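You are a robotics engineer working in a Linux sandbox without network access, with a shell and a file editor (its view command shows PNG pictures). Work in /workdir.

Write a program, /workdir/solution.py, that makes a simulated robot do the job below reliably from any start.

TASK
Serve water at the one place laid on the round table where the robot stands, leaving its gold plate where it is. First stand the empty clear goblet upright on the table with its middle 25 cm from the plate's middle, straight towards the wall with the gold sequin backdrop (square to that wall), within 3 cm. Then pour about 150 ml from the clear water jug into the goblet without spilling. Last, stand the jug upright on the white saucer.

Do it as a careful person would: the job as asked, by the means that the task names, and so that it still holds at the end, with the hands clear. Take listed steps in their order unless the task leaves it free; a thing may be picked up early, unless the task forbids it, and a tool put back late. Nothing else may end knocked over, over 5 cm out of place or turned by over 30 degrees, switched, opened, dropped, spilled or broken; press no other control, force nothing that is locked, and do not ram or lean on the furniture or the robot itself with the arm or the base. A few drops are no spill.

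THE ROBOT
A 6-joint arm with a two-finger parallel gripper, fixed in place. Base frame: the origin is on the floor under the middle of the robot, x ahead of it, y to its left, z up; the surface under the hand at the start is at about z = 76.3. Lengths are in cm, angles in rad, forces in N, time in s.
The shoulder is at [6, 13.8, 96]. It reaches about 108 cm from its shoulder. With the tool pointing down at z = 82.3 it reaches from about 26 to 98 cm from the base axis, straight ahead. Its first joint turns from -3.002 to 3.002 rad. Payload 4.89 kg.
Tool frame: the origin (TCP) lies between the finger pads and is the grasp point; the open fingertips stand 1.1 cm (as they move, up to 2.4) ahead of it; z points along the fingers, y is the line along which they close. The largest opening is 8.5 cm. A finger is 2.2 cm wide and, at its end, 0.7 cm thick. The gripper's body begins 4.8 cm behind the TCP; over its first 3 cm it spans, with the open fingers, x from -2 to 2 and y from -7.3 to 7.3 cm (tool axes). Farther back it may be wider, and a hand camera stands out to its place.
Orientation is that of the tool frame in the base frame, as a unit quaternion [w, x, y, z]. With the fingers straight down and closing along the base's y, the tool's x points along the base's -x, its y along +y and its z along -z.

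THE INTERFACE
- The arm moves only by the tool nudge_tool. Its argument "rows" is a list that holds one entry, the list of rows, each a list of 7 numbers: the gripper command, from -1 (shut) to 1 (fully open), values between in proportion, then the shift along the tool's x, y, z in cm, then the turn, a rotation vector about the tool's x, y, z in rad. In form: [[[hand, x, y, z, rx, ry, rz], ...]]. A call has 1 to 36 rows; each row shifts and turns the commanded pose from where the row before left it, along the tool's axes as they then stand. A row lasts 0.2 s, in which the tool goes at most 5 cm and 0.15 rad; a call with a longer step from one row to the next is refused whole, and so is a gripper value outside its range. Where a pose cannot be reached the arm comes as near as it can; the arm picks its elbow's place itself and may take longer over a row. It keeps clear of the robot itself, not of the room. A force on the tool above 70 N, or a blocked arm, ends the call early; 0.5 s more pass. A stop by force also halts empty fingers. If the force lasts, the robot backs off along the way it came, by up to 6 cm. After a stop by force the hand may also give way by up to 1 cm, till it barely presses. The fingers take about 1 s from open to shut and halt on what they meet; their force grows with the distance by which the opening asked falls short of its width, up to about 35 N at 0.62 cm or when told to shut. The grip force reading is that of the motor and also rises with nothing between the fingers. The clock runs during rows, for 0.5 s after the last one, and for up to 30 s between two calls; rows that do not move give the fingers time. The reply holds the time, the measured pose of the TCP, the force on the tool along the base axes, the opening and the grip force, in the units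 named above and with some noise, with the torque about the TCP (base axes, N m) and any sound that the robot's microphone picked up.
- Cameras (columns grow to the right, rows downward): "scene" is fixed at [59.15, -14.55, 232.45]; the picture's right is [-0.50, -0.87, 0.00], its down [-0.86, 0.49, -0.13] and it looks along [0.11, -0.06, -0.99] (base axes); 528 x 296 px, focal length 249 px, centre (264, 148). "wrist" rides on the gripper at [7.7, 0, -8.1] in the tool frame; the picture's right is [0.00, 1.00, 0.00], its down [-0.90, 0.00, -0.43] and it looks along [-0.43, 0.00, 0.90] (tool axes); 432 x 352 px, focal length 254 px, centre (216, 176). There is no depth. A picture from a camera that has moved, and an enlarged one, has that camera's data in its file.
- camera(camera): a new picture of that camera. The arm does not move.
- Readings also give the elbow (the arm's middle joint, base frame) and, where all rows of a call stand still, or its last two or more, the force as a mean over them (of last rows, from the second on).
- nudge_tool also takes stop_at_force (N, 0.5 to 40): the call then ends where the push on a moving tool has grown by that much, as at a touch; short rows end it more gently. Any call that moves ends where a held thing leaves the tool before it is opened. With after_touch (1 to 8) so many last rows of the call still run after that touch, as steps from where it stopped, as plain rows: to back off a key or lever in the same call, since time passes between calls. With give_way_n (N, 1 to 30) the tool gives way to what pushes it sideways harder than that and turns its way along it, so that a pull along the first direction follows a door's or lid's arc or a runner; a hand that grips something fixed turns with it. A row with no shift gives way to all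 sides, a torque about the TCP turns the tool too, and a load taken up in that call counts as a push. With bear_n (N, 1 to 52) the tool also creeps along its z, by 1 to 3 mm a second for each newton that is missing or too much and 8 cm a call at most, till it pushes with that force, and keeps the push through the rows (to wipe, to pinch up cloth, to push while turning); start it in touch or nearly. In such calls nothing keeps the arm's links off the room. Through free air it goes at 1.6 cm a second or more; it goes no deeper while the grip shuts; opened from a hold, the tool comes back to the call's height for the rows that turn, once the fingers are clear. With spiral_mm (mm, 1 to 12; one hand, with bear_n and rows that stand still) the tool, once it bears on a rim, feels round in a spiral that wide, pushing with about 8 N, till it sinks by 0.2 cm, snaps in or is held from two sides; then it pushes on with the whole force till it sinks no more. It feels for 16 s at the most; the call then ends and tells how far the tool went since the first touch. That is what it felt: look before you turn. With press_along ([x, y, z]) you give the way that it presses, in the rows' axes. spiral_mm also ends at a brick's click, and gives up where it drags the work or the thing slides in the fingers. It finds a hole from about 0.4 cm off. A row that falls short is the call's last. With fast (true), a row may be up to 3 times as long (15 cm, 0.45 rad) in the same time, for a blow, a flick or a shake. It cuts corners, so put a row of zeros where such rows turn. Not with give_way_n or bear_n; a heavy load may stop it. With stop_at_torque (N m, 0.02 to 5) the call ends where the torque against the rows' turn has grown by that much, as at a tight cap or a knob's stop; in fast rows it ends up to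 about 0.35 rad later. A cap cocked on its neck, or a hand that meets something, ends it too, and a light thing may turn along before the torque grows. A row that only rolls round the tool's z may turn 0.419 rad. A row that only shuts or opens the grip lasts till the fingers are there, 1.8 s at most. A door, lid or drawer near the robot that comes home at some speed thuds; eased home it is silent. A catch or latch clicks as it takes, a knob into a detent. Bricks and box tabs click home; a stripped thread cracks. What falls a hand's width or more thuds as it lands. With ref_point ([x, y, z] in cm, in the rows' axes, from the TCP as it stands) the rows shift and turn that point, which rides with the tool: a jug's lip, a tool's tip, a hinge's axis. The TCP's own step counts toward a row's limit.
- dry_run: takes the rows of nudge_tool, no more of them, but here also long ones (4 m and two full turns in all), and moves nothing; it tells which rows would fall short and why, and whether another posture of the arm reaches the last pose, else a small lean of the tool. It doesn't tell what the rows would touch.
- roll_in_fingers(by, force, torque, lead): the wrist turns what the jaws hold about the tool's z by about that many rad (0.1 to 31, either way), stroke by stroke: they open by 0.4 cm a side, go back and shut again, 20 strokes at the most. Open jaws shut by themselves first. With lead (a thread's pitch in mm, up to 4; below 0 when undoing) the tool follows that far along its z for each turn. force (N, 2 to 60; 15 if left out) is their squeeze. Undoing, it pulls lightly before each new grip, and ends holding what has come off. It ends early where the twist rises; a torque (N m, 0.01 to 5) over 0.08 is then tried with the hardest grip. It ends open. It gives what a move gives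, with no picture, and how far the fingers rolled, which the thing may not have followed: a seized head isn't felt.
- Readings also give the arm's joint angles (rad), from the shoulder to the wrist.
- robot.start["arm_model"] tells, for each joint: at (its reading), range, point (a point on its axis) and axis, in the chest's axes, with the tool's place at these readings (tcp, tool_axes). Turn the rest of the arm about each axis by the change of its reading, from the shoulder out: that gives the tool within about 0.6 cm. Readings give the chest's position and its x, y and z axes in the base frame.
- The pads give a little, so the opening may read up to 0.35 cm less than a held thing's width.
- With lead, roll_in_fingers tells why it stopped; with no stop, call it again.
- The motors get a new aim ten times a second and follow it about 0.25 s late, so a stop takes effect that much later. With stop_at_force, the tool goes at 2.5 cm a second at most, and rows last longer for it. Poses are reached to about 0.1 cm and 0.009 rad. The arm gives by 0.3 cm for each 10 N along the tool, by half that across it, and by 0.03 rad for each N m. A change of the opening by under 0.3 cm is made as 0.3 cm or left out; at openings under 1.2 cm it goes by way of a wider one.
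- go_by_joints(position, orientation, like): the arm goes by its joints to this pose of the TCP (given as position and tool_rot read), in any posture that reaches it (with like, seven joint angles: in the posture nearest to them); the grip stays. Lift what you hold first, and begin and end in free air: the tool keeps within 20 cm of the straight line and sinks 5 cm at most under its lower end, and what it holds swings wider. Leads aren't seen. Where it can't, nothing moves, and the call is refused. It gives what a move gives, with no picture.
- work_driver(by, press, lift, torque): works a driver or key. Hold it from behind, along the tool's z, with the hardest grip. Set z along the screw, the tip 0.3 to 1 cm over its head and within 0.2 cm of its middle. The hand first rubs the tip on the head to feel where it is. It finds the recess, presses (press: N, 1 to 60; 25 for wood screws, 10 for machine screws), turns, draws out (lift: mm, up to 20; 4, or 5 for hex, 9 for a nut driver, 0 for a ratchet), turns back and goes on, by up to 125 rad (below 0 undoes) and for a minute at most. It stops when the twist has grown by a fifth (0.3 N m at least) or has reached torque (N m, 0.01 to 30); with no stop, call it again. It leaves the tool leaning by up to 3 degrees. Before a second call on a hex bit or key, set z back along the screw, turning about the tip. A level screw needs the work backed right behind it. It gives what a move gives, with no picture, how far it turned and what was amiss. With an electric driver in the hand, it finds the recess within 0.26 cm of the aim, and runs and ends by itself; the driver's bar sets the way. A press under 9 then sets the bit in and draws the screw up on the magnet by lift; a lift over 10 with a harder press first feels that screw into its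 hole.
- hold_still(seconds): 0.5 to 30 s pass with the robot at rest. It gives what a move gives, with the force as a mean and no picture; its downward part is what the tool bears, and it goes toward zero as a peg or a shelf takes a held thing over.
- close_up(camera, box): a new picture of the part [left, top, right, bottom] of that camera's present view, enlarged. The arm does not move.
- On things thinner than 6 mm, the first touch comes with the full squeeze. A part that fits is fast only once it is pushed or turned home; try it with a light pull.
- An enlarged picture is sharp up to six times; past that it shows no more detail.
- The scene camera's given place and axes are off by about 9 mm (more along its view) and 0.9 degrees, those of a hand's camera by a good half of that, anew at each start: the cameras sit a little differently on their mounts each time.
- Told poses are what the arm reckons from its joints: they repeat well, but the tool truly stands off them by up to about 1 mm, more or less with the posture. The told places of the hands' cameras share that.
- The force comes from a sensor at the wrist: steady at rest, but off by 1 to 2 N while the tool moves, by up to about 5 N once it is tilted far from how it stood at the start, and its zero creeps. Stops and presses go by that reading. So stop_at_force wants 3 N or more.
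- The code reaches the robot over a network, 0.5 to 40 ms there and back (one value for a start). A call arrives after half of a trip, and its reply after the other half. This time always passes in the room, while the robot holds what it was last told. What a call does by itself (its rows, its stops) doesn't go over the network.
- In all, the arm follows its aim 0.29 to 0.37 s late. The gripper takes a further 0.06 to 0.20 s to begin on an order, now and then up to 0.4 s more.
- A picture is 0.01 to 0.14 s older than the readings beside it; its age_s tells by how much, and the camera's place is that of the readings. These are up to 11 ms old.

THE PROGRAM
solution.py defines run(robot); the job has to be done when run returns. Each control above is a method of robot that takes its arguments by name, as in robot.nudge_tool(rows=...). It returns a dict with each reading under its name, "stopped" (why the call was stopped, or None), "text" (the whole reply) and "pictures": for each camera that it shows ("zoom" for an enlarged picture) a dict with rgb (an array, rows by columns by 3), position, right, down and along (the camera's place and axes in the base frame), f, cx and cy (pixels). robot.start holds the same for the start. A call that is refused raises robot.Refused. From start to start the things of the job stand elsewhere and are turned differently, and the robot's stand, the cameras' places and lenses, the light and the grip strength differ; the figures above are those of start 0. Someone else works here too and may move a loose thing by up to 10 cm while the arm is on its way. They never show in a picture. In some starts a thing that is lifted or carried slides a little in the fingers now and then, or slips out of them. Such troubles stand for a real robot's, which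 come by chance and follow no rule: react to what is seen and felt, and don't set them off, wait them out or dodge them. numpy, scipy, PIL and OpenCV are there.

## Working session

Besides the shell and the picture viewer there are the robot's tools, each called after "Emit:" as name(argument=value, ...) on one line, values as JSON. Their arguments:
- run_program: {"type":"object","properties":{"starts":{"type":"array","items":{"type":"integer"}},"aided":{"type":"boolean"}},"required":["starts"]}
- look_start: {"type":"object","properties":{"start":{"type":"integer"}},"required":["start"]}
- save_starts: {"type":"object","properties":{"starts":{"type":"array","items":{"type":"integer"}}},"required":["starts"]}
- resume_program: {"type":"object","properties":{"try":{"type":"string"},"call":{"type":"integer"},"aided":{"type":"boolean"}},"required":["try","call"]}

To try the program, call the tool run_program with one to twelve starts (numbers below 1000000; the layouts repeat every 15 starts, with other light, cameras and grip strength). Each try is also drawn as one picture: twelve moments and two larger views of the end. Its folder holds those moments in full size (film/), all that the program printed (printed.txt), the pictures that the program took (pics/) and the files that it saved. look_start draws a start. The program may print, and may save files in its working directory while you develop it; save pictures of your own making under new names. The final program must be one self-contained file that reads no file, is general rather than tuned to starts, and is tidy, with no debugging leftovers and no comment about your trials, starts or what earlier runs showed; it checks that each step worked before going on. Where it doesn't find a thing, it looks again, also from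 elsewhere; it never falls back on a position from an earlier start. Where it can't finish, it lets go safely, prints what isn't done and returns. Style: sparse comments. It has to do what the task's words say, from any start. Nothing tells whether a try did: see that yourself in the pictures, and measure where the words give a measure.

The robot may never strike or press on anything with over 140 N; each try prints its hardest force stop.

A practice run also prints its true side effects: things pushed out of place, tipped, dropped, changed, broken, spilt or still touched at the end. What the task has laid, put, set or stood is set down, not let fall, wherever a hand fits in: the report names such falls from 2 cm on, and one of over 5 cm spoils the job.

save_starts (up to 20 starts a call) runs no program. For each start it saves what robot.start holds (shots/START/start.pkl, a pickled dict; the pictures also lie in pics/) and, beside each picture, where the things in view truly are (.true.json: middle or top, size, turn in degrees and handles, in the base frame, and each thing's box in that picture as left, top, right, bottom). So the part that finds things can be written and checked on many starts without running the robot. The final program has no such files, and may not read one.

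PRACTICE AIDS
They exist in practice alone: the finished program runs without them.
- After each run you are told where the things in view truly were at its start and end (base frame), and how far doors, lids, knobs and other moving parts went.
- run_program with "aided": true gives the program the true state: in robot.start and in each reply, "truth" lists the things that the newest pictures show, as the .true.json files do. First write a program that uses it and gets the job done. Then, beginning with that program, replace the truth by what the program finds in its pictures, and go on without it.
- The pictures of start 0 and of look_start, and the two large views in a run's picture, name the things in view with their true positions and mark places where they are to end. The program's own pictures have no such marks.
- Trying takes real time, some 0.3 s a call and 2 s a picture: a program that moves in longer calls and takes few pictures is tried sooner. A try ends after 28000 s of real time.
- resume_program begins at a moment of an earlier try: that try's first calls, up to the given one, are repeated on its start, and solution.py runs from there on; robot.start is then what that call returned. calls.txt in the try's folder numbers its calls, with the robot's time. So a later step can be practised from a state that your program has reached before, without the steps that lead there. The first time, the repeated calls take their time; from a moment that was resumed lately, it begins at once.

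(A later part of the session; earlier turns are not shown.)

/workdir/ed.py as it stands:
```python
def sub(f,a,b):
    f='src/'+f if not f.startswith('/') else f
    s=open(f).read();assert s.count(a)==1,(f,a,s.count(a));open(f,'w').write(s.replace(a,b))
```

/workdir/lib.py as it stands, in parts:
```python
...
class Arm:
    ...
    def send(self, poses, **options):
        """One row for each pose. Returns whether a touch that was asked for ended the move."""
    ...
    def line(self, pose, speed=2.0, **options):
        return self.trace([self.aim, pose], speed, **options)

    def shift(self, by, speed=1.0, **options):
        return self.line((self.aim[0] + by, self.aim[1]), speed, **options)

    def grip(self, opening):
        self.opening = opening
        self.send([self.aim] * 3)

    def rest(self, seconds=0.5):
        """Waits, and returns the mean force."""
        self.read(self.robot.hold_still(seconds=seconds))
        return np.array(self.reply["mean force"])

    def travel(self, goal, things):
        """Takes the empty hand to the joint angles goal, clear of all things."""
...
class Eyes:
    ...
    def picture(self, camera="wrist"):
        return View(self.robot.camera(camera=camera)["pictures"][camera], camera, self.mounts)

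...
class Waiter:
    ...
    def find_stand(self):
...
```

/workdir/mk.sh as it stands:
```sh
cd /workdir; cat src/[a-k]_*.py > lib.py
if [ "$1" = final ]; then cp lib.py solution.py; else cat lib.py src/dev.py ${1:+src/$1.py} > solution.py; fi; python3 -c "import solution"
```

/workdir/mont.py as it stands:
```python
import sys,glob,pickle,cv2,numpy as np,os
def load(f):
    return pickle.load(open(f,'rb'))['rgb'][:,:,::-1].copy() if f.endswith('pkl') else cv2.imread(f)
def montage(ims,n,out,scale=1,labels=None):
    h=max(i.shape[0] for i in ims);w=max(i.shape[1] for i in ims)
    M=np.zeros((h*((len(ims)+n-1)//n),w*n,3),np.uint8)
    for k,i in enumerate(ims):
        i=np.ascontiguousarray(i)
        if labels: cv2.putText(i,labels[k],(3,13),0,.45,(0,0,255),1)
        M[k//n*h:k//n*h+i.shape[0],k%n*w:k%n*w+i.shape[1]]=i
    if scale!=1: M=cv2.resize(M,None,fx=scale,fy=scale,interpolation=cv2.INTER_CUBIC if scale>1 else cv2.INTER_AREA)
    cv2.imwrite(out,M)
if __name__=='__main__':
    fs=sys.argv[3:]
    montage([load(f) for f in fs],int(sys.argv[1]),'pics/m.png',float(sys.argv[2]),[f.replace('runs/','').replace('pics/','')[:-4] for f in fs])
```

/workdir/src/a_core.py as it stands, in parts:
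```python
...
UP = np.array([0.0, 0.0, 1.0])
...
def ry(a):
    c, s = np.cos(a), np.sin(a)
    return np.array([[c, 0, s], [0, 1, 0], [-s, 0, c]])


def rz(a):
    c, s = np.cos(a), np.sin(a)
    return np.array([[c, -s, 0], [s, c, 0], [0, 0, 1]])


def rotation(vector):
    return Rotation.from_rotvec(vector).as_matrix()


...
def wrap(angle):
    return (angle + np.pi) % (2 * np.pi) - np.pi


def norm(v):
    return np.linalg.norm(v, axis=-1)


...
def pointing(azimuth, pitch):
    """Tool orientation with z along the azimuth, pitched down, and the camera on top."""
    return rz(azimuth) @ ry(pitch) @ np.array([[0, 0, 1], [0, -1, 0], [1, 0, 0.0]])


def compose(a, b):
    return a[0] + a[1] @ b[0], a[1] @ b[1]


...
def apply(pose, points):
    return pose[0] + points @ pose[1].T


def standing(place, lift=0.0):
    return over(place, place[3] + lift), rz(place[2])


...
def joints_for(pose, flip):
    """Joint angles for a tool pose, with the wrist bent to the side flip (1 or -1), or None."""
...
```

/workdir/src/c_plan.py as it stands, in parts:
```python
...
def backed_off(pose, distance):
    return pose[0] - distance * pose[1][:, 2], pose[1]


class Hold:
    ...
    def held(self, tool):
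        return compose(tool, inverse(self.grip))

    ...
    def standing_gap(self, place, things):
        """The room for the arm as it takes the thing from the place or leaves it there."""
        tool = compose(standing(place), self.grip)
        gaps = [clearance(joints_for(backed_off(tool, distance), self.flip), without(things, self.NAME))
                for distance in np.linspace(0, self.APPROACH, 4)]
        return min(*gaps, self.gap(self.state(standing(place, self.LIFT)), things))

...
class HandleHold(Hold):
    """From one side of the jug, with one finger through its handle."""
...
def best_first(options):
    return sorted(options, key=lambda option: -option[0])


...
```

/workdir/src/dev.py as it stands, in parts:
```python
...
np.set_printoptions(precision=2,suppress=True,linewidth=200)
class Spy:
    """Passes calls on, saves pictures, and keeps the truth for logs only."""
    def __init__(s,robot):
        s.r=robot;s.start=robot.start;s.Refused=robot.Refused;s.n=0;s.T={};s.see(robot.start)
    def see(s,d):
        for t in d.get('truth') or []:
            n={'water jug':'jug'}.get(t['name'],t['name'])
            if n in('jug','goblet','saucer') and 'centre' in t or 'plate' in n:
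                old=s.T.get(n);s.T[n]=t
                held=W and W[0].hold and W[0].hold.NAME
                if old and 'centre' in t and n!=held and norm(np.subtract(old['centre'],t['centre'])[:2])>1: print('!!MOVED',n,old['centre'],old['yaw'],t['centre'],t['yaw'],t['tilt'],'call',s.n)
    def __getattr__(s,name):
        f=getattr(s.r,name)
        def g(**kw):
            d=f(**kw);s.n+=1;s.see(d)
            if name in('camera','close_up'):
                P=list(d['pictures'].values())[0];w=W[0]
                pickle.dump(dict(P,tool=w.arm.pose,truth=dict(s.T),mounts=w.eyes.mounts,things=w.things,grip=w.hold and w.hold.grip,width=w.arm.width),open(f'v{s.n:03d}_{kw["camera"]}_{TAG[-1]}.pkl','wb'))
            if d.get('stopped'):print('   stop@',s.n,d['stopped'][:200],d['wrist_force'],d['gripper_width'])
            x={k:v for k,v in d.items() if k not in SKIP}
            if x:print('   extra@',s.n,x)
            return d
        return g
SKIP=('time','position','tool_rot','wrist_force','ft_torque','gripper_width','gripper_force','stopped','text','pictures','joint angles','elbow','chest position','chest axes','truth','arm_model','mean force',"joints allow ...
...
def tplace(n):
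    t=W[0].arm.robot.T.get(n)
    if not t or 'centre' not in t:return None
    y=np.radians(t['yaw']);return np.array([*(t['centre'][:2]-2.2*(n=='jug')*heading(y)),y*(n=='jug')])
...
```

```bash
cd /workdir; for s in 0 1 2 3 4 5 6 7 8 9 10 11; do echo "== $s"; grep -h -E "inspect goblet|watch_load goblet" runs/015_start$s/printed.txt | sed -n '1,2p;4p' | sed 's/F \[[^]]*\]//' | cut -c1-170; done; python3 mont.py 4 0.8 runs/015_start10/v0{24,25,31,35}_wrist*.pkl 2>/dev/null; ls runs/015_start10/*.pkl | head -20 | xargs -n1 basename | tr '\n' ' '
```

```text
== 0
[18 t=29] inspect goblet [ 74.3  -20.65   0.     0.  ] err [ 0.   -0.15  0.  ]
[31 t=47] watch_load goblet w 1.04  vs planned [ 0.4  -0.06  0.19] [0.2 1.2] tilt 1.3 roll 0.3 ERR [ 0.26 -0.16  0.11] tilt 1 0 yaw 118
[39 t=54] watch_load goblet w 1.04  vs planned [ 0.34 -0.16  0.29] [0.6 1.2] tilt 0.1 roll 0.1 ERR [ 0.28 -0.18  0.25] tilt 0 1 yaw 119
== 1
[18 t=29] inspect goblet [ 77.88 -17.03   0.     0.  ] err [ 0.08 -0.03  0.  ]
[31 t=48] watch_load goblet w 1.05  vs planned [0.3  0.11 0.22] [0.6 1. ] tilt 1.1 roll 0.7 ERR [0.34 0.03 0.24] tilt 1 0 yaw 122
[39 t=56] watch_load goblet w 1.05  vs planned [ 0.13 -0.2   0.56] [-0.9  0.7] tilt -0.3 roll -1.0 ERR [ 0.22 -0.15  0.55] tilt 1 1 yaw 121
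== 2
[19 t=31] inspect goblet [ 43.02 -72.1    0.     0.  ] err [ 0.02 -0.1   0.  ]
[32 t=48] watch_load goblet w 1.08  vs planned [0.03 0.07 0.09] [ 0.5 -0. ] tilt -0.1 roll 0.3 ERR [ 0.05 -0.06  0.02] tilt 0 0 yaw 129
[40 t=56] watch_load goblet w 1.08  vs planned [0.08 0.04 0.44] [ 0.8 -0. ] tilt -0.1 roll -0.3 ERR [0.2  0.06 0.45] tilt 0 0 yaw 129
== 3
[19 t=31] inspect goblet [ 47.97 -77.14   0.     0.  ] err [-0.03 -0.14  0.  ]
[32 t=47] watch_load goblet w 1.05  vs planned [-0.1   0.04 -0.01] [-0.2  0.3] tilt 0.3 roll -0.4 ERR [-0.   -0.15 -0.03] tilt 1 0 yaw 118
[40 t=54] watch_load goblet w 1.05  vs planned [0.24 0.27 0.26] [1.1 0.1] tilt 0.0 roll 0.1 ERR [0.19 0.02 0.3 ] tilt 0 0 yaw 119
== 4
[19 t=30] inspect goblet [ 48.11 -77.12   0.     0.  ] err [ 0.11 -0.12  0.  ]
[32 t=46] watch_load goblet w 0.96  vs planned [0. 0. 0.] [0. 0.] tilt -0.1 roll -0.1 ERR [-0.63  1.13  1.51] tilt 0 55 yaw 103
[40 t=54] watch_load goblet w 0.96  vs planned [0. 0. 0.] [0. 0.] tilt -0.1 roll -0.2 ERR [-0.11  1.79  1.73] tilt 0 54 yaw 104
== 5
[19 t=31] inspect goblet [ 43.06 -71.72   0.     0.  ] err [0.06 0.28 0.  ]
[32 t=47] watch_load goblet w 1.05  vs planned [0.23 0.16 0.25] [ 1.4 -0. ] tilt -0.0 roll 0.1 ERR [0.2  0.32 0.28] tilt 0 0 yaw 119
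[40 t=56] watch_load goblet w 1.05  vs planned [0.3  0.14 0.38] [ 1.7 -0. ] tilt 0.4 roll 0.1 ERR [0.37 0.25 0.44] tilt 0 0 yaw 119
== 6
[19 t=31] inspect goblet [ 43.05 -72.07   0.     0.  ] err [ 0.05 -0.07  0.  ]
[32 t=46] watch_load goblet w 0.99  vs planned [-0.07  0.07  0.04] [-0.1  0.2] tilt 0.2 roll 0.1 ERR [ 0.01 -0.09  0.12] tilt 0 0 yaw 117
[40 t=54] watch_load goblet w 0.99  vs planned [0.13 0.12 0.27] [0.7 0.3] tilt 0.0 roll -0.2 ERR [ 0.21 -0.09  0.74] tilt 0 0 yaw 115
== 7
[19 t=31] inspect goblet [ 42.96 -77.01   0.     0.  ] err [-0.04 -0.01  0.  ]
[32 t=48] watch_load goblet w 0.99  vs planned [0.   0.1  0.08] [ 0.1 -0.4] tilt -0.4 roll 0.3 ERR [ 0.02 -0.06  0.02] tilt 1 0 yaw 116
[40 t=56] watch_load goblet w 0.99  vs planned [-0.4  -0.34  0.25] [-0.6  1.1] tilt 0.8 roll -0.2 ERR [-0.2  -0.24  0.19] tilt 1 1 yaw 115
== 8
[18 t=29] inspect goblet [ 77.78 -16.82   0.     0.  ] err [-0.02  0.18  0.  ]
[31 t=48] watch_load goblet w 1.04  vs planned [0.07 0.04 0.02] [1.2 0.4] tilt 0.3 roll -0.4 ERR [-0.01  0.13  0.07] tilt 0 0 yaw 123
[39 t=56] watch_load goblet w 1.04  vs planned [0.02 0.2  0.19] [1.7 0.2] tilt 0.1 roll 0.1 ERR [-0.07  0.25  0.25] tilt 0 0 yaw 123
== 9
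[19 t=30] inspect goblet [ 47.89 -77.12   0.     0.  ] err [-0.11 -0.12  0.  ]
[32 t=46] watch_load goblet w 1.03  vs planned [-0.04 -0.09  0.1 ] [-0.5 -0.4] tilt -0.2 roll -0.1 ERR [-0.07 -0.15  0.05] tilt 0 0 yaw 118
[40 t=53] watch_load goblet w 1.03  vs planned [ 0.2  -0.08  0.29] [ 1.3 -0.4] tilt 0.0 roll -0.0 ERR [ 0.27 -0.14  0.3 ] tilt 0 0 yaw 119
== 10
[19 t=30] inspect goblet [ 43.   -72.15   0.     0.  ] err [-0.   -0.15  0.  ]
[32 t=46] watch_load goblet w 0.99  vs planned [-0.46 -0.02 -0.05] [ -2.6 -10.4] tilt -10.6 roll -5.5 ERR [ 0.44 -0.36  1.09] tilt 12 16 yaw 109
[40 t=54] watch_load goblet w 0.99  vs planned [-0.29 -0.34 -0.12] [ -3.5 -10.6] tilt -0.3 roll -0.2 ERR [-1.15  0.48  1.5 ] tilt 0 46 yaw 102
== 11
[19 t=31] inspect goblet [ 38.   -77.01   0.     0.  ] err [ 0.   -0.01  0.  ]
[32 t=47] watch_load goblet w 0.99  vs planned [-0.01 -0.15  0.04] [0.1 0.9] tilt 0.7 roll -0.9 ERR [ 0.08 -0.    0.01] tilt 1 0 yaw 113
[40 t=55] watch_load goblet w 0.99  vs planned [-0.06 -0.17  0.04] [-0.1  0.4] tilt -0.1 roll 0.4 ERR [-0.07 -0.17  0.04] tilt 0 1 yaw 113
v004_wrist_survey-.pkl v007_wrist_survey-.pkl v010_wrist_survey-.pkl v011_scene_survey-.pkl v014_wrist_inspect-plate.pkl v015_scene_inspect-plate.pkl v018_wrist_inspect-goblet.pkl v019_scene_inspect-goblet.pkl v022_wrist_in_place-goblet.pkl v023_scene_in_place-goblet.pkl v025_wrist_in_place-goblet.pkl v026_scene_in_place-goblet.pkl v031_wrist_watch_load-goblet.pkl v032_scene_watch_load-goblet.pkl v035_wrist_watch_load-goblet.pkl v036_scene_watch_load-goblet.pkl v039_wrist_watch_load-goblet.pkl v040_scene_watch_load-goblet.pkl v048_wrist_inspect-goblet.pkl v049_scene_inspect-goblet.pkl 
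```

```bash
cd /workdir && python3 mont.py 4 0.85 runs/015_start10/v0{18,25,31,35}_wrist*.pkl runs/015_start4/v0{22,25,31}_wrist*.pkl runs/015_start5/v031_wrist*.pkl runs/015_start3/v0{60,69,74}_wrist*.pkl runs/015_start6/v086_wrist*.pkl; python3 - <<'E'
import pickle
for s in range(12):
    d=pickle.load(open(f'/workdir/shots/{s}/start.pkl','rb'));print(s,[k for k in d if k not in('pictures',)][-4:] if s==0 else '',d['gripper_force'],end=';')
E
grep -n "" runs/015_start3/calls.txt | sed -n '64,82p' | cut -c1-200
```

```text
0 ['elbow', 'chest position', 'chest axes', 'arm_model'] 0.1;1  0.0;2  0.0;3  0.0;4  0.0;5  0.3;6  0.2;7  0.1;8  0.2;9  0.1;10  0.1;11  0.2;64:64 84.2 s close_up
65:65 87.7 s nudge_tool
66:66 89.5 s nudge_tool
67:67 92.4 s nudge_tool
68:68 93.4 s hold_still
69:69 93.4 s camera
70:70 93.4 s close_up
71:71 101.6 s nudge_tool
72:72 104.1 s nudge_tool
73:73 105.1 s hold_still
74:74 105.1 s camera
75:75 105.1 s close_up
76:76 105.3 s camera
77:77 105.3 s close_up
78:78 105.3 s camera
79:79 105.4 s close_up
80:80 112.8 s nudge_tool
```

View /workdir/pics/m.png

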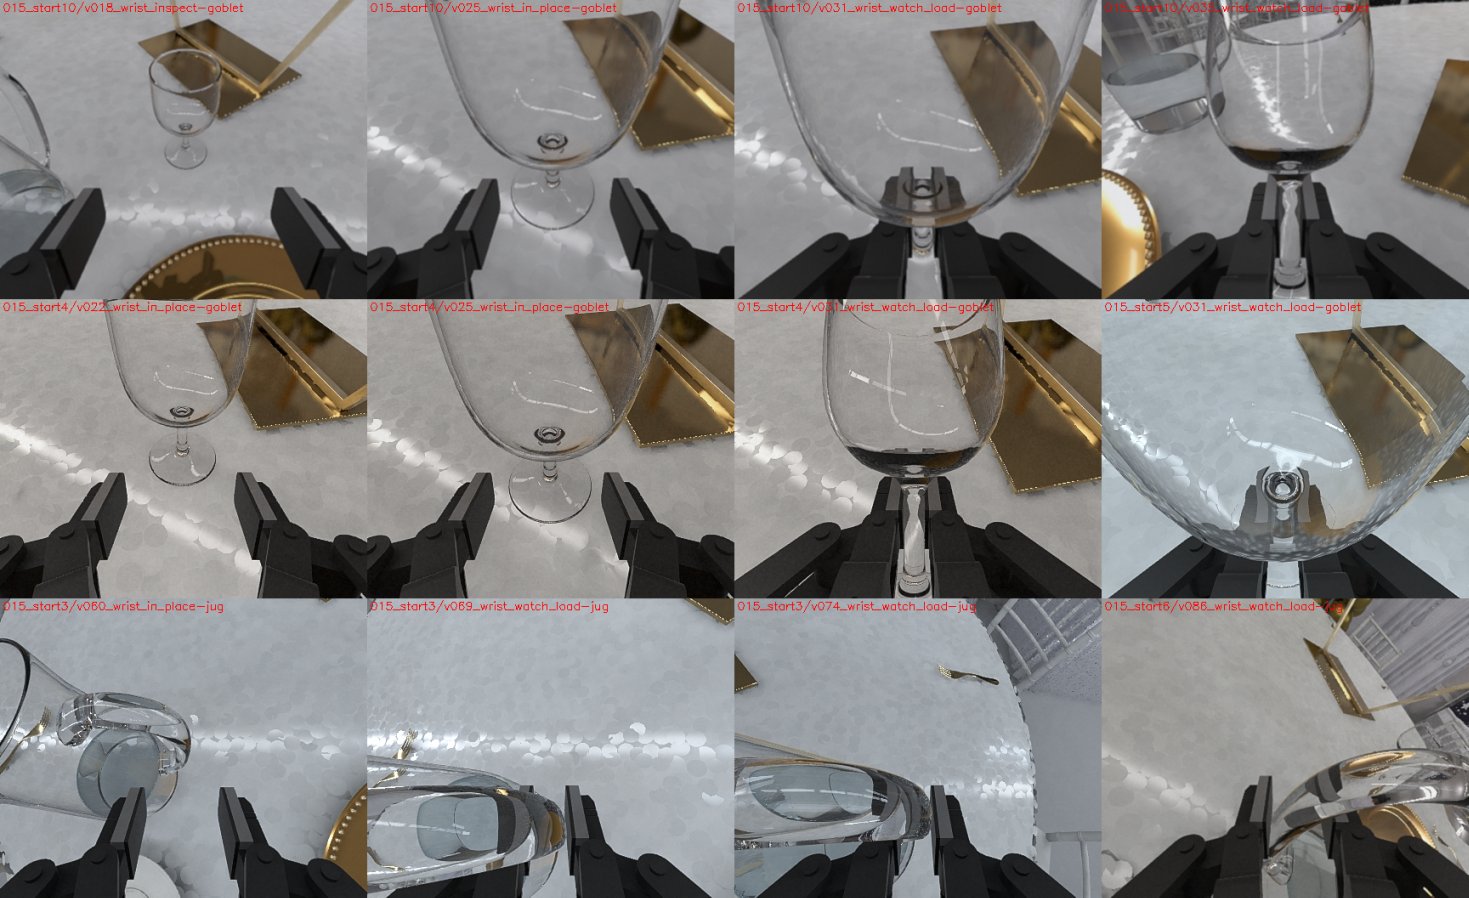

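```bash
cd /workdir && ls runs/015_start3/film; python3 mont.py 3 0.8 $(ls runs/015_start3/film/* | tail -5) runs/015_start3/v075*.pkl
```

```text
00_0s.png
01_14s.png
02_19s.png
03_31s.png
04_44s.png
05_51s.png
06_62s.png
07_68s.png
08_81s.png
09_93s.png
10_102s.png
11_113s.png
```

View /workdir/pics/m.png

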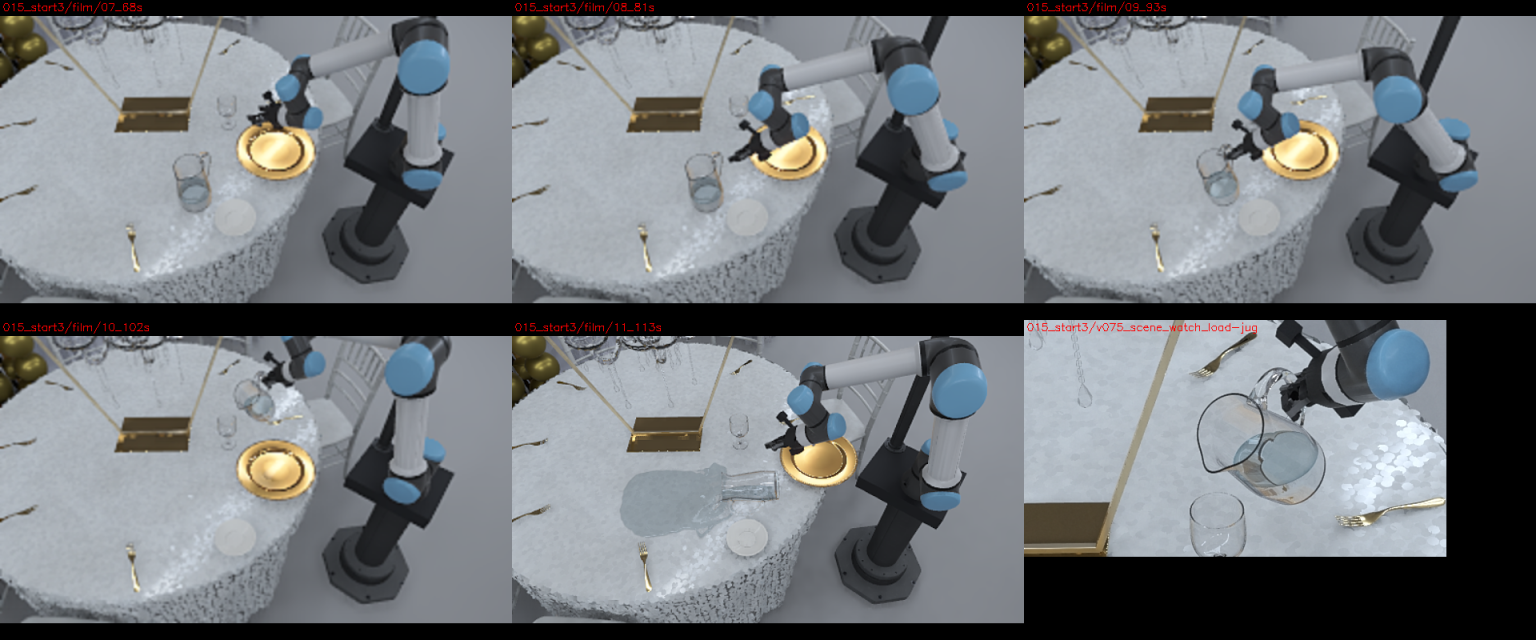

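```bash
cd /workdir && ls old; for r in 005_start10 007_start5 008_start5 009_start5; do echo "=== $r"; sed -n '/^def run/,$p' runs/$r/solution.py | cut -c1-220; grep -E "TRUE|lift|shut" runs/$r/printed.txt | cut -c1-190 | head -14; done
```

```text
base.py
e1.py
e2.py
e3.py
e4.py
e5.py
e6.py
e7.py
=== 005_start10
def run(robot):
    a=Arm(robot)
    J=np.array(truth(robot.start,'water jug')['centre']);G=np.array(truth(robot.start,'goblet')['centre'])
    to_B(a,-1.0)
    for az,el,d in ((-.8,1.3,38),(-1.3,.7,35),(-.8,.5,35),(-.3,.8,38),(-.15,.45,33)):
        p,R=view_pose(J,az,el,d);q=ik(p,R,-1);print(p,q)
        a.joints(q);a.hand(1);a.show();zoom_at(a,'jug',J,13)
    a.joints(ik(np.array([38,-56,84.5]),toolR(-.15,0),-1));a.hand(1);a.show();zoom_at(a,'jug',J,13)
    zoom_at(a,'jugh',J+[0,-5,3],8)
    a.joints(ik(np.array([36,-45,105.]),toolR(-.8,.2),-1))
    for az,el,d in ((-1.1,1.1,33),(-1.5,.6,28),(-.6,.6,28)):
        p,R=view_pose(G,az,el,d);q=ik(p,R,-1);print(p,q)
        a.joints(q);a.hand(1);a.show();zoom_at(a,'gob',G,9)
    a.joints(ik(np.array([34,-57,82.]),toolR(-1.04,0.08),-1));a.hand(1);a.show();zoom_at(a,'gob',G,9);a.pic('low')
    a.line(a.p+[0,0,20])
    for p,az in (((36,-45,105),-1.5),((15,-48,105),-1.2),((60,-38,110),-1.6)):
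        q=ik(np.array(p,float),toolR(az,-.4),-1);print(q);a.joints(q);a.hand(1);a.pic('stand')
=== 007_start5
def run(robot):
    a=Arm(robot)
    t=truth(robot.start,'water jug');J=np.array(t['centre'])
    to_B(a,-.5)
    first=True
    for u,z,pitch,deep in((10.26,13.3,0,0),(10.2,14,0.0,3.5),(10.1,14.5,.95,0),(9.3,17.2,.8,0),(8.2,18.3,.3,0)):
        print('=====',u,z,pitch,deep)
        J=np.array(t['centre']);yaw=np.radians(t['yaw']);h=rz(yaw)[:,0]
        R=toolR(yaw+np.pi,pitch)
        H=J+(u-2.2)*h;H[2]=76.3+z;H=H+deep*R[:,2]
        a.grip=.4
        if first: a.joints(ik(H-8*R[:,2]+[0,0,10],R,-1));first=False
        a.line(H-7*R[:,2],R);a.line(H,R,step=2);weigh(a)
        a.hand(-1,3);weigh(a);a.pic('w')
        a.line(H+[0,0,5],R,step=.4);weigh(a);a.pic('w');tr(a,'water jug')
        weigh(a,4);tr(a,'water jug')
        a.line(H,R,step=.4,stop_at_force=20);weigh(a);a.hand(.4);a.line(a.p-7*R[:,2],R);t=tr(a,'water jug')
   TRUE {'centre': [68.1, -47.6, 88.9], 'yaw': 103.0, 'tilt': 24, 'foot_top_z': [75.8, 102.1], 'handles': [[66.7, -41.6, 94.8]]} {}
   TRUE {'centre': [68.1, -47.6, 88.9], 'yaw': 103.0, 'tilt': 24, 'foot_top_z': [75.8, 102.1], 'handles': [[66.7, -41.6, 94.8]]} {}
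   TRUE {'centre': [67.2, -45.1, 86.8], 'yaw': 109.0, 'tilt': 0, 'foot_top_z': [76.3, 97.3], 'handles': [[64.5, -37.5, 89.6]]} {}
   TRUE {'centre': [67.1, -44.5, 89.1], 'yaw': 108.0, 'tilt': 19, 'foot_top_z': [76.3, 101.9], 'handles': [[65.0, -38.1, 94.4]]} {}
   TRUE {'centre': [67.1, -44.5, 89.1], 'yaw': 108.0, 'tilt': 19, 'foot_top_z': [76.3, 101.9], 'handles': [[65.0, -38.1, 94.4]]} {}
   TRUE {'centre': [67.3, -45.7, 86.8], 'yaw': 109.0, 'tilt': 0, 'foot_top_z': [76.3, 97.3], 'handles': [[64.7, -38.1, 89.6]]} {}
   TRUE {'centre': [66.8, -44.6, 88.9], 'yaw': 109.0, 'tilt': 23, 'foot_top_z': [75.8, 102.0], 'handles': [[64.8, -38.6, 94.6]]} {}
   TRUE {'centre': [66.8, -44.6, 88.9], 'yaw': 109.0, 'tilt': 23, 'foot_top_z': [75.8, 102.0], 'handles': [[64.8, -38.6, 94.6]]} {}
   TRUE {'centre': [67.2, -45.6, 86.8], 'yaw': 109.0, 'tilt': 0, 'foot_top_z': [76.3, 97.3], 'handles': [[64.6, -38.0, 89.6]]} {}
   TRUE {'centre': [65.6, -41.1, 89.2], 'yaw': 109.0, 'tilt': 34, 'foot_top_z': [75.6, 102.8], 'handles': [[64.0, -36.3, 96.1]]} {}
   TRUE {'centre': [65.6, -41.1, 89.2], 'yaw': 109.0, 'tilt': 34, 'foot_top_z': [75.6, 102.8], 'handles': [[64.0, -36.3, 96.1]]} {}
   TRUE {'centre': [62.6, -34.6, 86.8], 'yaw': 114.0, 'tilt': 0, 'foot_top_z': [76.3, 97.3], 'handles': [[59.3, -27.3, 89.6]]} {}
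   TRUE {'centre': [61.0, -31.2, 90.6], 'yaw': 114.0, 'tilt': 28, 'foot_top_z': [77.1, 104.0], 'handles': [[58.7, -25.9, 96.9]]} {}
   TRUE {'centre': [61.0, -31.2, 90.6], 'yaw': 114.0, 'tilt': 28, 'foot_top_z': [77.1, 104.0], 'handles': [[58.7, -25.9, 96.9]]} {}
=== 008_start5
def run(robot):
    a=Arm(robot)
    t=truth(robot.start,'water jug')
    first=True
    for c in CASES:
        print('=====',c)
        H,R=grasp(t,*c,-1)
        a.grip=-.05
        if first: a.joints(ik(H-8*R[:,2]+[0,0,15],R,1));first=False
        a.line(H-7*R[:,2],R);a.line(H,R,step=2);weigh(a);a.show()
        a.hand(-1,3);weigh(a);a.pic('w');tr(a,'water jug')
        a.line(H+[0,0,5],R,step=.4);weigh(a);a.pic('w');tr(a,'water jug')
        weigh(a,4)
        a.line(H,R,step=.4);weigh(a);a.hand(-.05);a.line(a.p-7*R[:,2],R);t=tr(a,'water jug')
   TRUE {'centre': [68.7, -49.3, 86.8], 'yaw': 105.0, 'tilt': 0, 'foot_top_z': [76.3, 97.3], 'handles': [[66.6, -41.5, 89.6]]} {}
   TRUE {'centre': [67.7, -49.0, 90.5], 'yaw': 100.0, 'tilt': 11, 'foot_top_z': [78.3, 102.8], 'handles': [[66.8, -41.5, 94.5]]} {}
   TRUE {'centre': [67.9, -49.5, 86.8], 'yaw': 96.0, 'tilt': 0, 'foot_top_z': [76.3, 97.3], 'handles': [[67.0, -41.5, 89.6]]} {}
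   TRUE {'centre': [67.9, -49.4, 86.8], 'yaw': 96.0, 'tilt': 0, 'foot_top_z': [76.3, 97.3], 'handles': [[67.0, -41.4, 89.6]]} {}
   TRUE {'centre': [67.5, -49.1, 90.2], 'yaw': 94.0, 'tilt': 11, 'foot_top_z': [78.2, 102.2], 'handles': [[67.0, -41.7, 94.5]]} {}
   TRUE {'centre': [67.5, -49.3, 86.8], 'yaw': 94.0, 'tilt': 0, 'foot_top_z': [76.3, 97.3], 'handles': [[67.0, -41.2, 89.6]]} {}
   TRUE {'centre': [67.5, -49.2, 86.8], 'yaw': 94.0, 'tilt': 0, 'foot_top_z': [76.3, 97.3], 'handles': [[67.0, -41.1, 89.6]]} {}
   TRUE {'centre': [67.7, -48.9, 90.2], 'yaw': 95.0, 'tilt': 10, 'foot_top_z': [78.1, 102.4], 'handles': [[67.3, -41.5, 94.4]]} {}
   TRUE {'centre': [67.3, -48.8, 86.8], 'yaw': 93.0, 'tilt': 0, 'foot_top_z': [76.3, 97.3], 'handles': [[67.0, -40.8, 89.6]]} {}
   TRUE {'centre': [67.3, -48.7, 86.8], 'yaw': 93.0, 'tilt': 0, 'foot_top_z': [76.3, 97.3], 'handles': [[66.9, -40.7, 89.6]]} {}
   TRUE {'centre': [67.3, -48.2, 89.6], 'yaw': 91.0, 'tilt': 15, 'foot_top_z': [77.1, 102.1], 'handles': [[67.2, -41.1, 94.4]]} {}
   TRUE {'centre': [67.2, -48.5, 86.8], 'yaw': 92.0, 'tilt': 0, 'foot_top_z': [76.3, 97.3], 'handles': [[66.9, -40.4, 89.6]]} {}
   TRUE {'centre': [67.2, -48.4, 86.8], 'yaw': 92.0, 'tilt': 0, 'foot_top_z': [76.3, 97.3], 'handles': [[66.9, -40.3, 89.6]]} {}
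   TRUE {'centre': [66.2, -48.1, 90.0], 'yaw': 84.0, 'tilt': 13, 'foot_top_z': [77.6, 102.5], 'handles': [[67.2, -40.8, 94.5]]} {}
=== 009_start5
def run(robot):
    a=Arm(robot);th,wall=true_things(a);print(th)
    def stem(place,h=0):
        R=pointing(bearing(place-SHOULDER[:2]),.45);return over(place,STEM_GRIP+h)-.9*R[:,2],R
    g=stem(th['goblet']);goal=th['plate']+25*heading(wall)
    a.travel(joints_for(backed_off(g,9),-1),th);show(a,'pre');dpic(a,'pre')
    a.opening=5;a.line(g,1.5);a.rest();show(a,'at');a.grip(0);a.rest();show(a,'shut');dpic(a,'shut')
    a.shift(1.5*UP,.5);a.rest();show(a,'lift');tshow(dzoom(a,'g',a.pose[0],15),'goblet')
    a.line(stem(goal,1.5),1.5);a.rest();show(a,'there');dpic(a,'there')
    a.line(stem(goal,0),.3);a.rest();show(a,'down');a.grip(5);a.line(backed_off(a.aim,9));show(a,'back');tshow(dzoom(a,'g',a.pose[0],15),'goblet')
    th['goblet']=goal
    side=1 if wrap(th['jug'][2]-bearing(th['jug'][:2]-SHOULDER[:2]))<0 else -1
    grip=handle_grip(side,.68);load=moved_balls(inverse(grip),JUG_BALLS);P=compose(standing(th['jug']),grip)
    a.opening=4;a.travel(joints_for(backed_off(P,9),1),th);show(a,'pre');dpic(a,'pre')
    a.line(P,1.2);a.rest();show(a,'at');a.grip(0);a.rest();show(a,'shut');dpic(a,'shut')
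    lat=rz(th['jug'][2])[:,1]
    a.line((P[0]+.8*UP,rotation(.14*lat)@P[1]),.6);a.shift(4*UP);a.rest();show(a,'lift');dpic(a,'lift');tshow(dzoom(a,'j',a.pose[0],20),'water jug')
    oth=without(th,'jug');rad=bearing(goal-SHOULDER[:2])
    cl=lambda s,t=oth:clearance(joints_for(compose(jug_pose(s),grip),1),t,load)
    s0=jug_state(compose(a.aim,inverse(grip)))
    yaw=max((s0[3]+wrap(rad+side*y+np.pi-s0[3]) for y in np.arange(1.0,1.9,.08)),key=lambda y:min(cl(pouring_state(goal,y,t),without(oth,'goblet')) for t in(.8,1.2,1.5)))
    s1=pouring_state(goal,yaw,.8);print(s0,s1,cl(s0),cl(s1))
    step=np.array([2,2,2,.08,.08])
    m=min(cl(s0),cl(s1))-.3
    way=find_way(s0,s1,lambda s:cl(s)>m,np.minimum(s0,s1)-[15,15,0,.5,0],np.maximum(s0,s1)+[15,15,20,.5,0],step,2000);print(np.array(way))
    tool=lambda s:compose(jug_pose(s),grip)
    for u,v in zip(way,way[1:]): a.trace([a.aim]+[tool(s) for s in between(u,v,step)],2)
    a.rest();show(a,'over');tshow(dzoom(a,'j',over(goal,17),18),'water jug');dpic(a,'w')
    print('CALLMARK')
    t0=.8
    for t in np.radians([55,60,62,64,66,67,68,69,70,71,72,73,74,75,76,77,78]):
        a.trace([a.aim]+[tool(pouring_state(goal,yaw,x)) for x in np.linspace(t0,t,6)[1:]],.6);t0=t;show(a,'  mv')
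        a.rest(1);show(a,f'  tilt');a.rest(1);show(a,f'tilt {np.degrees(t):.0f}')
        if round(np.degrees(t))%2==0:
            d=dzoom(a,'j',over(goal,17),14);tshow(d,'water jug');print('   pred',apply(compose(a.pose,inverse(grip)),np.array([2.2,0,10.5])),np.degrees(wrap(yaw)))
    dpic(a,'w')
    a.trace([a.aim]+[tool(pouring_state(goal,yaw,x)) for x in np.linspace(t0,.8,16)[1:]],1);a.rest();show(a,'back');tshow(dzoom(a,'j',over(goal,12),12),'goblet')
```

```bash
cd /workdir && python3 - <<'E'
from ed import sub
sub('dev.py',"if k not in SKIP}","if k not in SKIP and k!='taken' and 'times' not in k and 'stopped' not in k}")
sub('dev.py',"class Spy:","""import builtins
def print(*a):
    with open('log.txt','a') as f:builtins.print(*a,file=f)
class Spy:""")
E
cat > src/x4.py <<'E'
CASES=[(9.9,11,.33,.6,.4),(9.9,11,.33,.6,-.5),(9.9,11,.33,.8,.4),(9.9,11,.33,.8,-.3),(9.9,11,.33,1.0,.4),(10.25,13,.08,.6,-1.2),(10.25,13,.08,.6,-2),(10.25,13,.08,.3,-2),(10.25,13,.08,.3,-2.8),(10.25,13,.08,.6,-2.8),(10.25,13,.08,0,-2.5)]
def run(robot):
    w=Waiter(robot);a=w.arm;w.find_stand();th=w.things
    def T(pic=False):
        if pic:w.eyes.picture()
        else:w.eyes.picture('scene')
        return a.robot.T['jug']
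    T();first=True
    for u,z,slope,pitch,d in CASES:
        p=np.append(tplace('jug'),0);opts=[]
        for side in(1,-1):
            for flip in(1,-1):
                h=HandleHold(side,pitch,flip);ax=ry(slope)@pointing(side*np.pi/2,pitch);h.grip=h.planned=(np.array([u,0,z])-d*ax[:,2],ax)
                opts.append((min(h.standing_gap(p,th),3)+.1*(not first and (side,flip)==last),h))
        g,h=best_first(opts)[0];last=h.side,h.flip;first=False
        if g<0.5:print('skip',pitch,d);continue
        th['jug']=p;P=compose(standing(p),h.grip);a.opening=2.6
        try:a.travel(joints_for(backed_off(P,10),h.flip),th)
        except Trouble as e:print(e);continue
        hit=a.line(P,.4,stop_at_force=4);short=norm(a.aim[0]-P[0])
        a.grip(0);f0=a.rest();TAG.append(f'{pitch}_{d}')
        def rep(tag):
            f=a.rest();t=T(True);e=h.held(a.pose)
            print(f'   {tag} w {a.width} g {a.reply["gripper_force"]} tilt {t["tilt"]} yaw {np.degrees(wrap(np.radians(t["yaw"])-p[2]))*h.side:.0f} handle',rz(-p[2])@(t['handles'][0]-apply(e,np.array([10.25,0,13.3])))*[1,h.side,1],'F',f-f0);return np.radians(t['tilt'])
        print('CASE',z,pitch,d,last,'short %.1f'%short);rep('shut ')
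        P=a.aim;a.shift(4.5*UP,.6);s=rep('lift ');L=a.aim
        a.line((L[0],rotation(s*rz(p[2])[:,1])@L[1]),.6)
        q=a.aim;a.send([(q[0]+k*UP,q[1]) for k in(1.5,3,1.5,0)*3]);rep('shake')
        a.line(L,.6);a.line(P,.5);a.grip(2.6);a.line(backed_off(P,10),1);T()
E
sh mk.sh x4
```

```text
(no output)
```

Emit:
run_program(starts=[6,3,2], aided=true)

```text
start 6: the program ran to its end; ended at 207 s after 98 calls; force stops 0; side effects: none; picture: runs/016_start6/film.png
truly, at the start (base frame, cm): goblet middle [43.0, -72.0, 83.7], turned 180.0 degrees; front round table top [40.0, -100.0, 76.3], turned 180.0 degrees; water jug middle [69.5, -47.6, 86.8], turned 7.0 degrees; saucer top [50.4, -31.5, 76.9], turned -94.0 degrees; charger plate middle [22.5, -45.8, 77.2], turned -180.0 degrees
truly, at the end (base frame, cm): goblet middle [43.0, -72.0, 83.7], turned 180.0 degrees; front round table top [40.0, -100.0, 76.3], turned 180.0 degrees; water jug middle [71.0, -45.5, 86.8], turned -14.0 degrees; saucer top [50.4, -31.5, 76.9], turned -94.0 degrees; fork middle [88.1, -56.8, 77.1], turned -124.0 degrees; saucer middle [50.4, -31.5, 77.3], turned -94.0 degrees

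start 3: the program crashed; ended at 382 s after 189 calls; force stops 0; side effects: jug is still touched; picture: runs/016_start3/film.png
truly, at the start (base frame, cm): goblet middle [48.0, -77.0, 83.7], turned 180.0 degrees; front round table top [45.0, -105.0, 76.3], turned 180.0 degrees; water jug middle [63.9, -58.0, 86.8], turned -171.0 degrees; saucer top [64.0, -40.7, 76.9], turned -88.0 degrees
truly, at the end (base frame, cm): goblet middle [48.0, -77.0, 83.7], turned 180.0 degrees; front round table top [45.0, -105.0, 76.3], turned 180.0 degrees; water jug middle [54.6, -55.0, 87.0], turned -110.0 degrees; saucer top [64.2, -40.3, 76.9], turned -86.0 degrees; saucer middle [64.2, -40.3, 77.3], turned -86.0 degrees; charger plate middle [28.4, -47.6, 77.2], turned 180.0 degrees; fork middle [93.0, -61.9, 77.1], turned -124.0 degrees; flat-topped centrepiece stand middle [43.6, -103.3, 133.3], turned -142.0 degrees
Traceback (most recent call last):
  File "solution.py", line 1191, in run
    a.line(L,.6);a.line(P,.5);a.grip(2.6);a.line(backed_off(P,10),1);T()
                 ~~~~~~^^^^^^
  File "solution.py", line 507, in line
    return self.trace([self.aim, pose], speed, **options)
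           ~~~~~~~~~~^^^^^^^^^^^^^^^^^^^^^^^^^^^^^^^^^^^^
  File "solution.py", line 504, in trace
    return self.send(rows, **options)
           ~~~~~~~~~^^^^^^^^^^^^^^^^^
  File "solution.py", line 487, in send
    raise Trouble(stopped or "the arm fell short of its aim")
<run_path>.Trouble: the arm fell short of its aim

start 2: the program ran to its end; ended at 414 s after 211 calls; force stops 0; side effects: none; picture: runs/016_start2/film.png
truly, at the start (base frame, cm): goblet middle [43.0, -72.0, 83.7], turned 180.0 degrees; front round table top [40.0, -100.0, 76.3], turned 180.0 degrees; water jug middle [51.4, -51.9, 86.8], turned 178.0 degrees; saucer top [60.1, -34.1, 76.9], turned -2.0 degrees; charger plate middle [22.5, -45.8, 77.2], turned 180.0 degrees
truly, at the end (base frame, cm): goblet middle [43.0, -72.0, 83.7], turned 180.0 degrees; front round table top [40.0, -100.0, 76.3], turned 180.0 degrees; water jug middle [42.6, -45.9, 86.8], turned -126.0 degrees; saucer top [60.1, -34.1, 76.9], turned -2.0 degrees; charger plate middle [21.0, -47.0, 77.2], turned -174.0 degrees; saucer middle [60.1, -34.1, 77.3], turned -2.0 degrees; fork middle [-4.8, -56.4, 77.1], turned -33.0 degrees
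```

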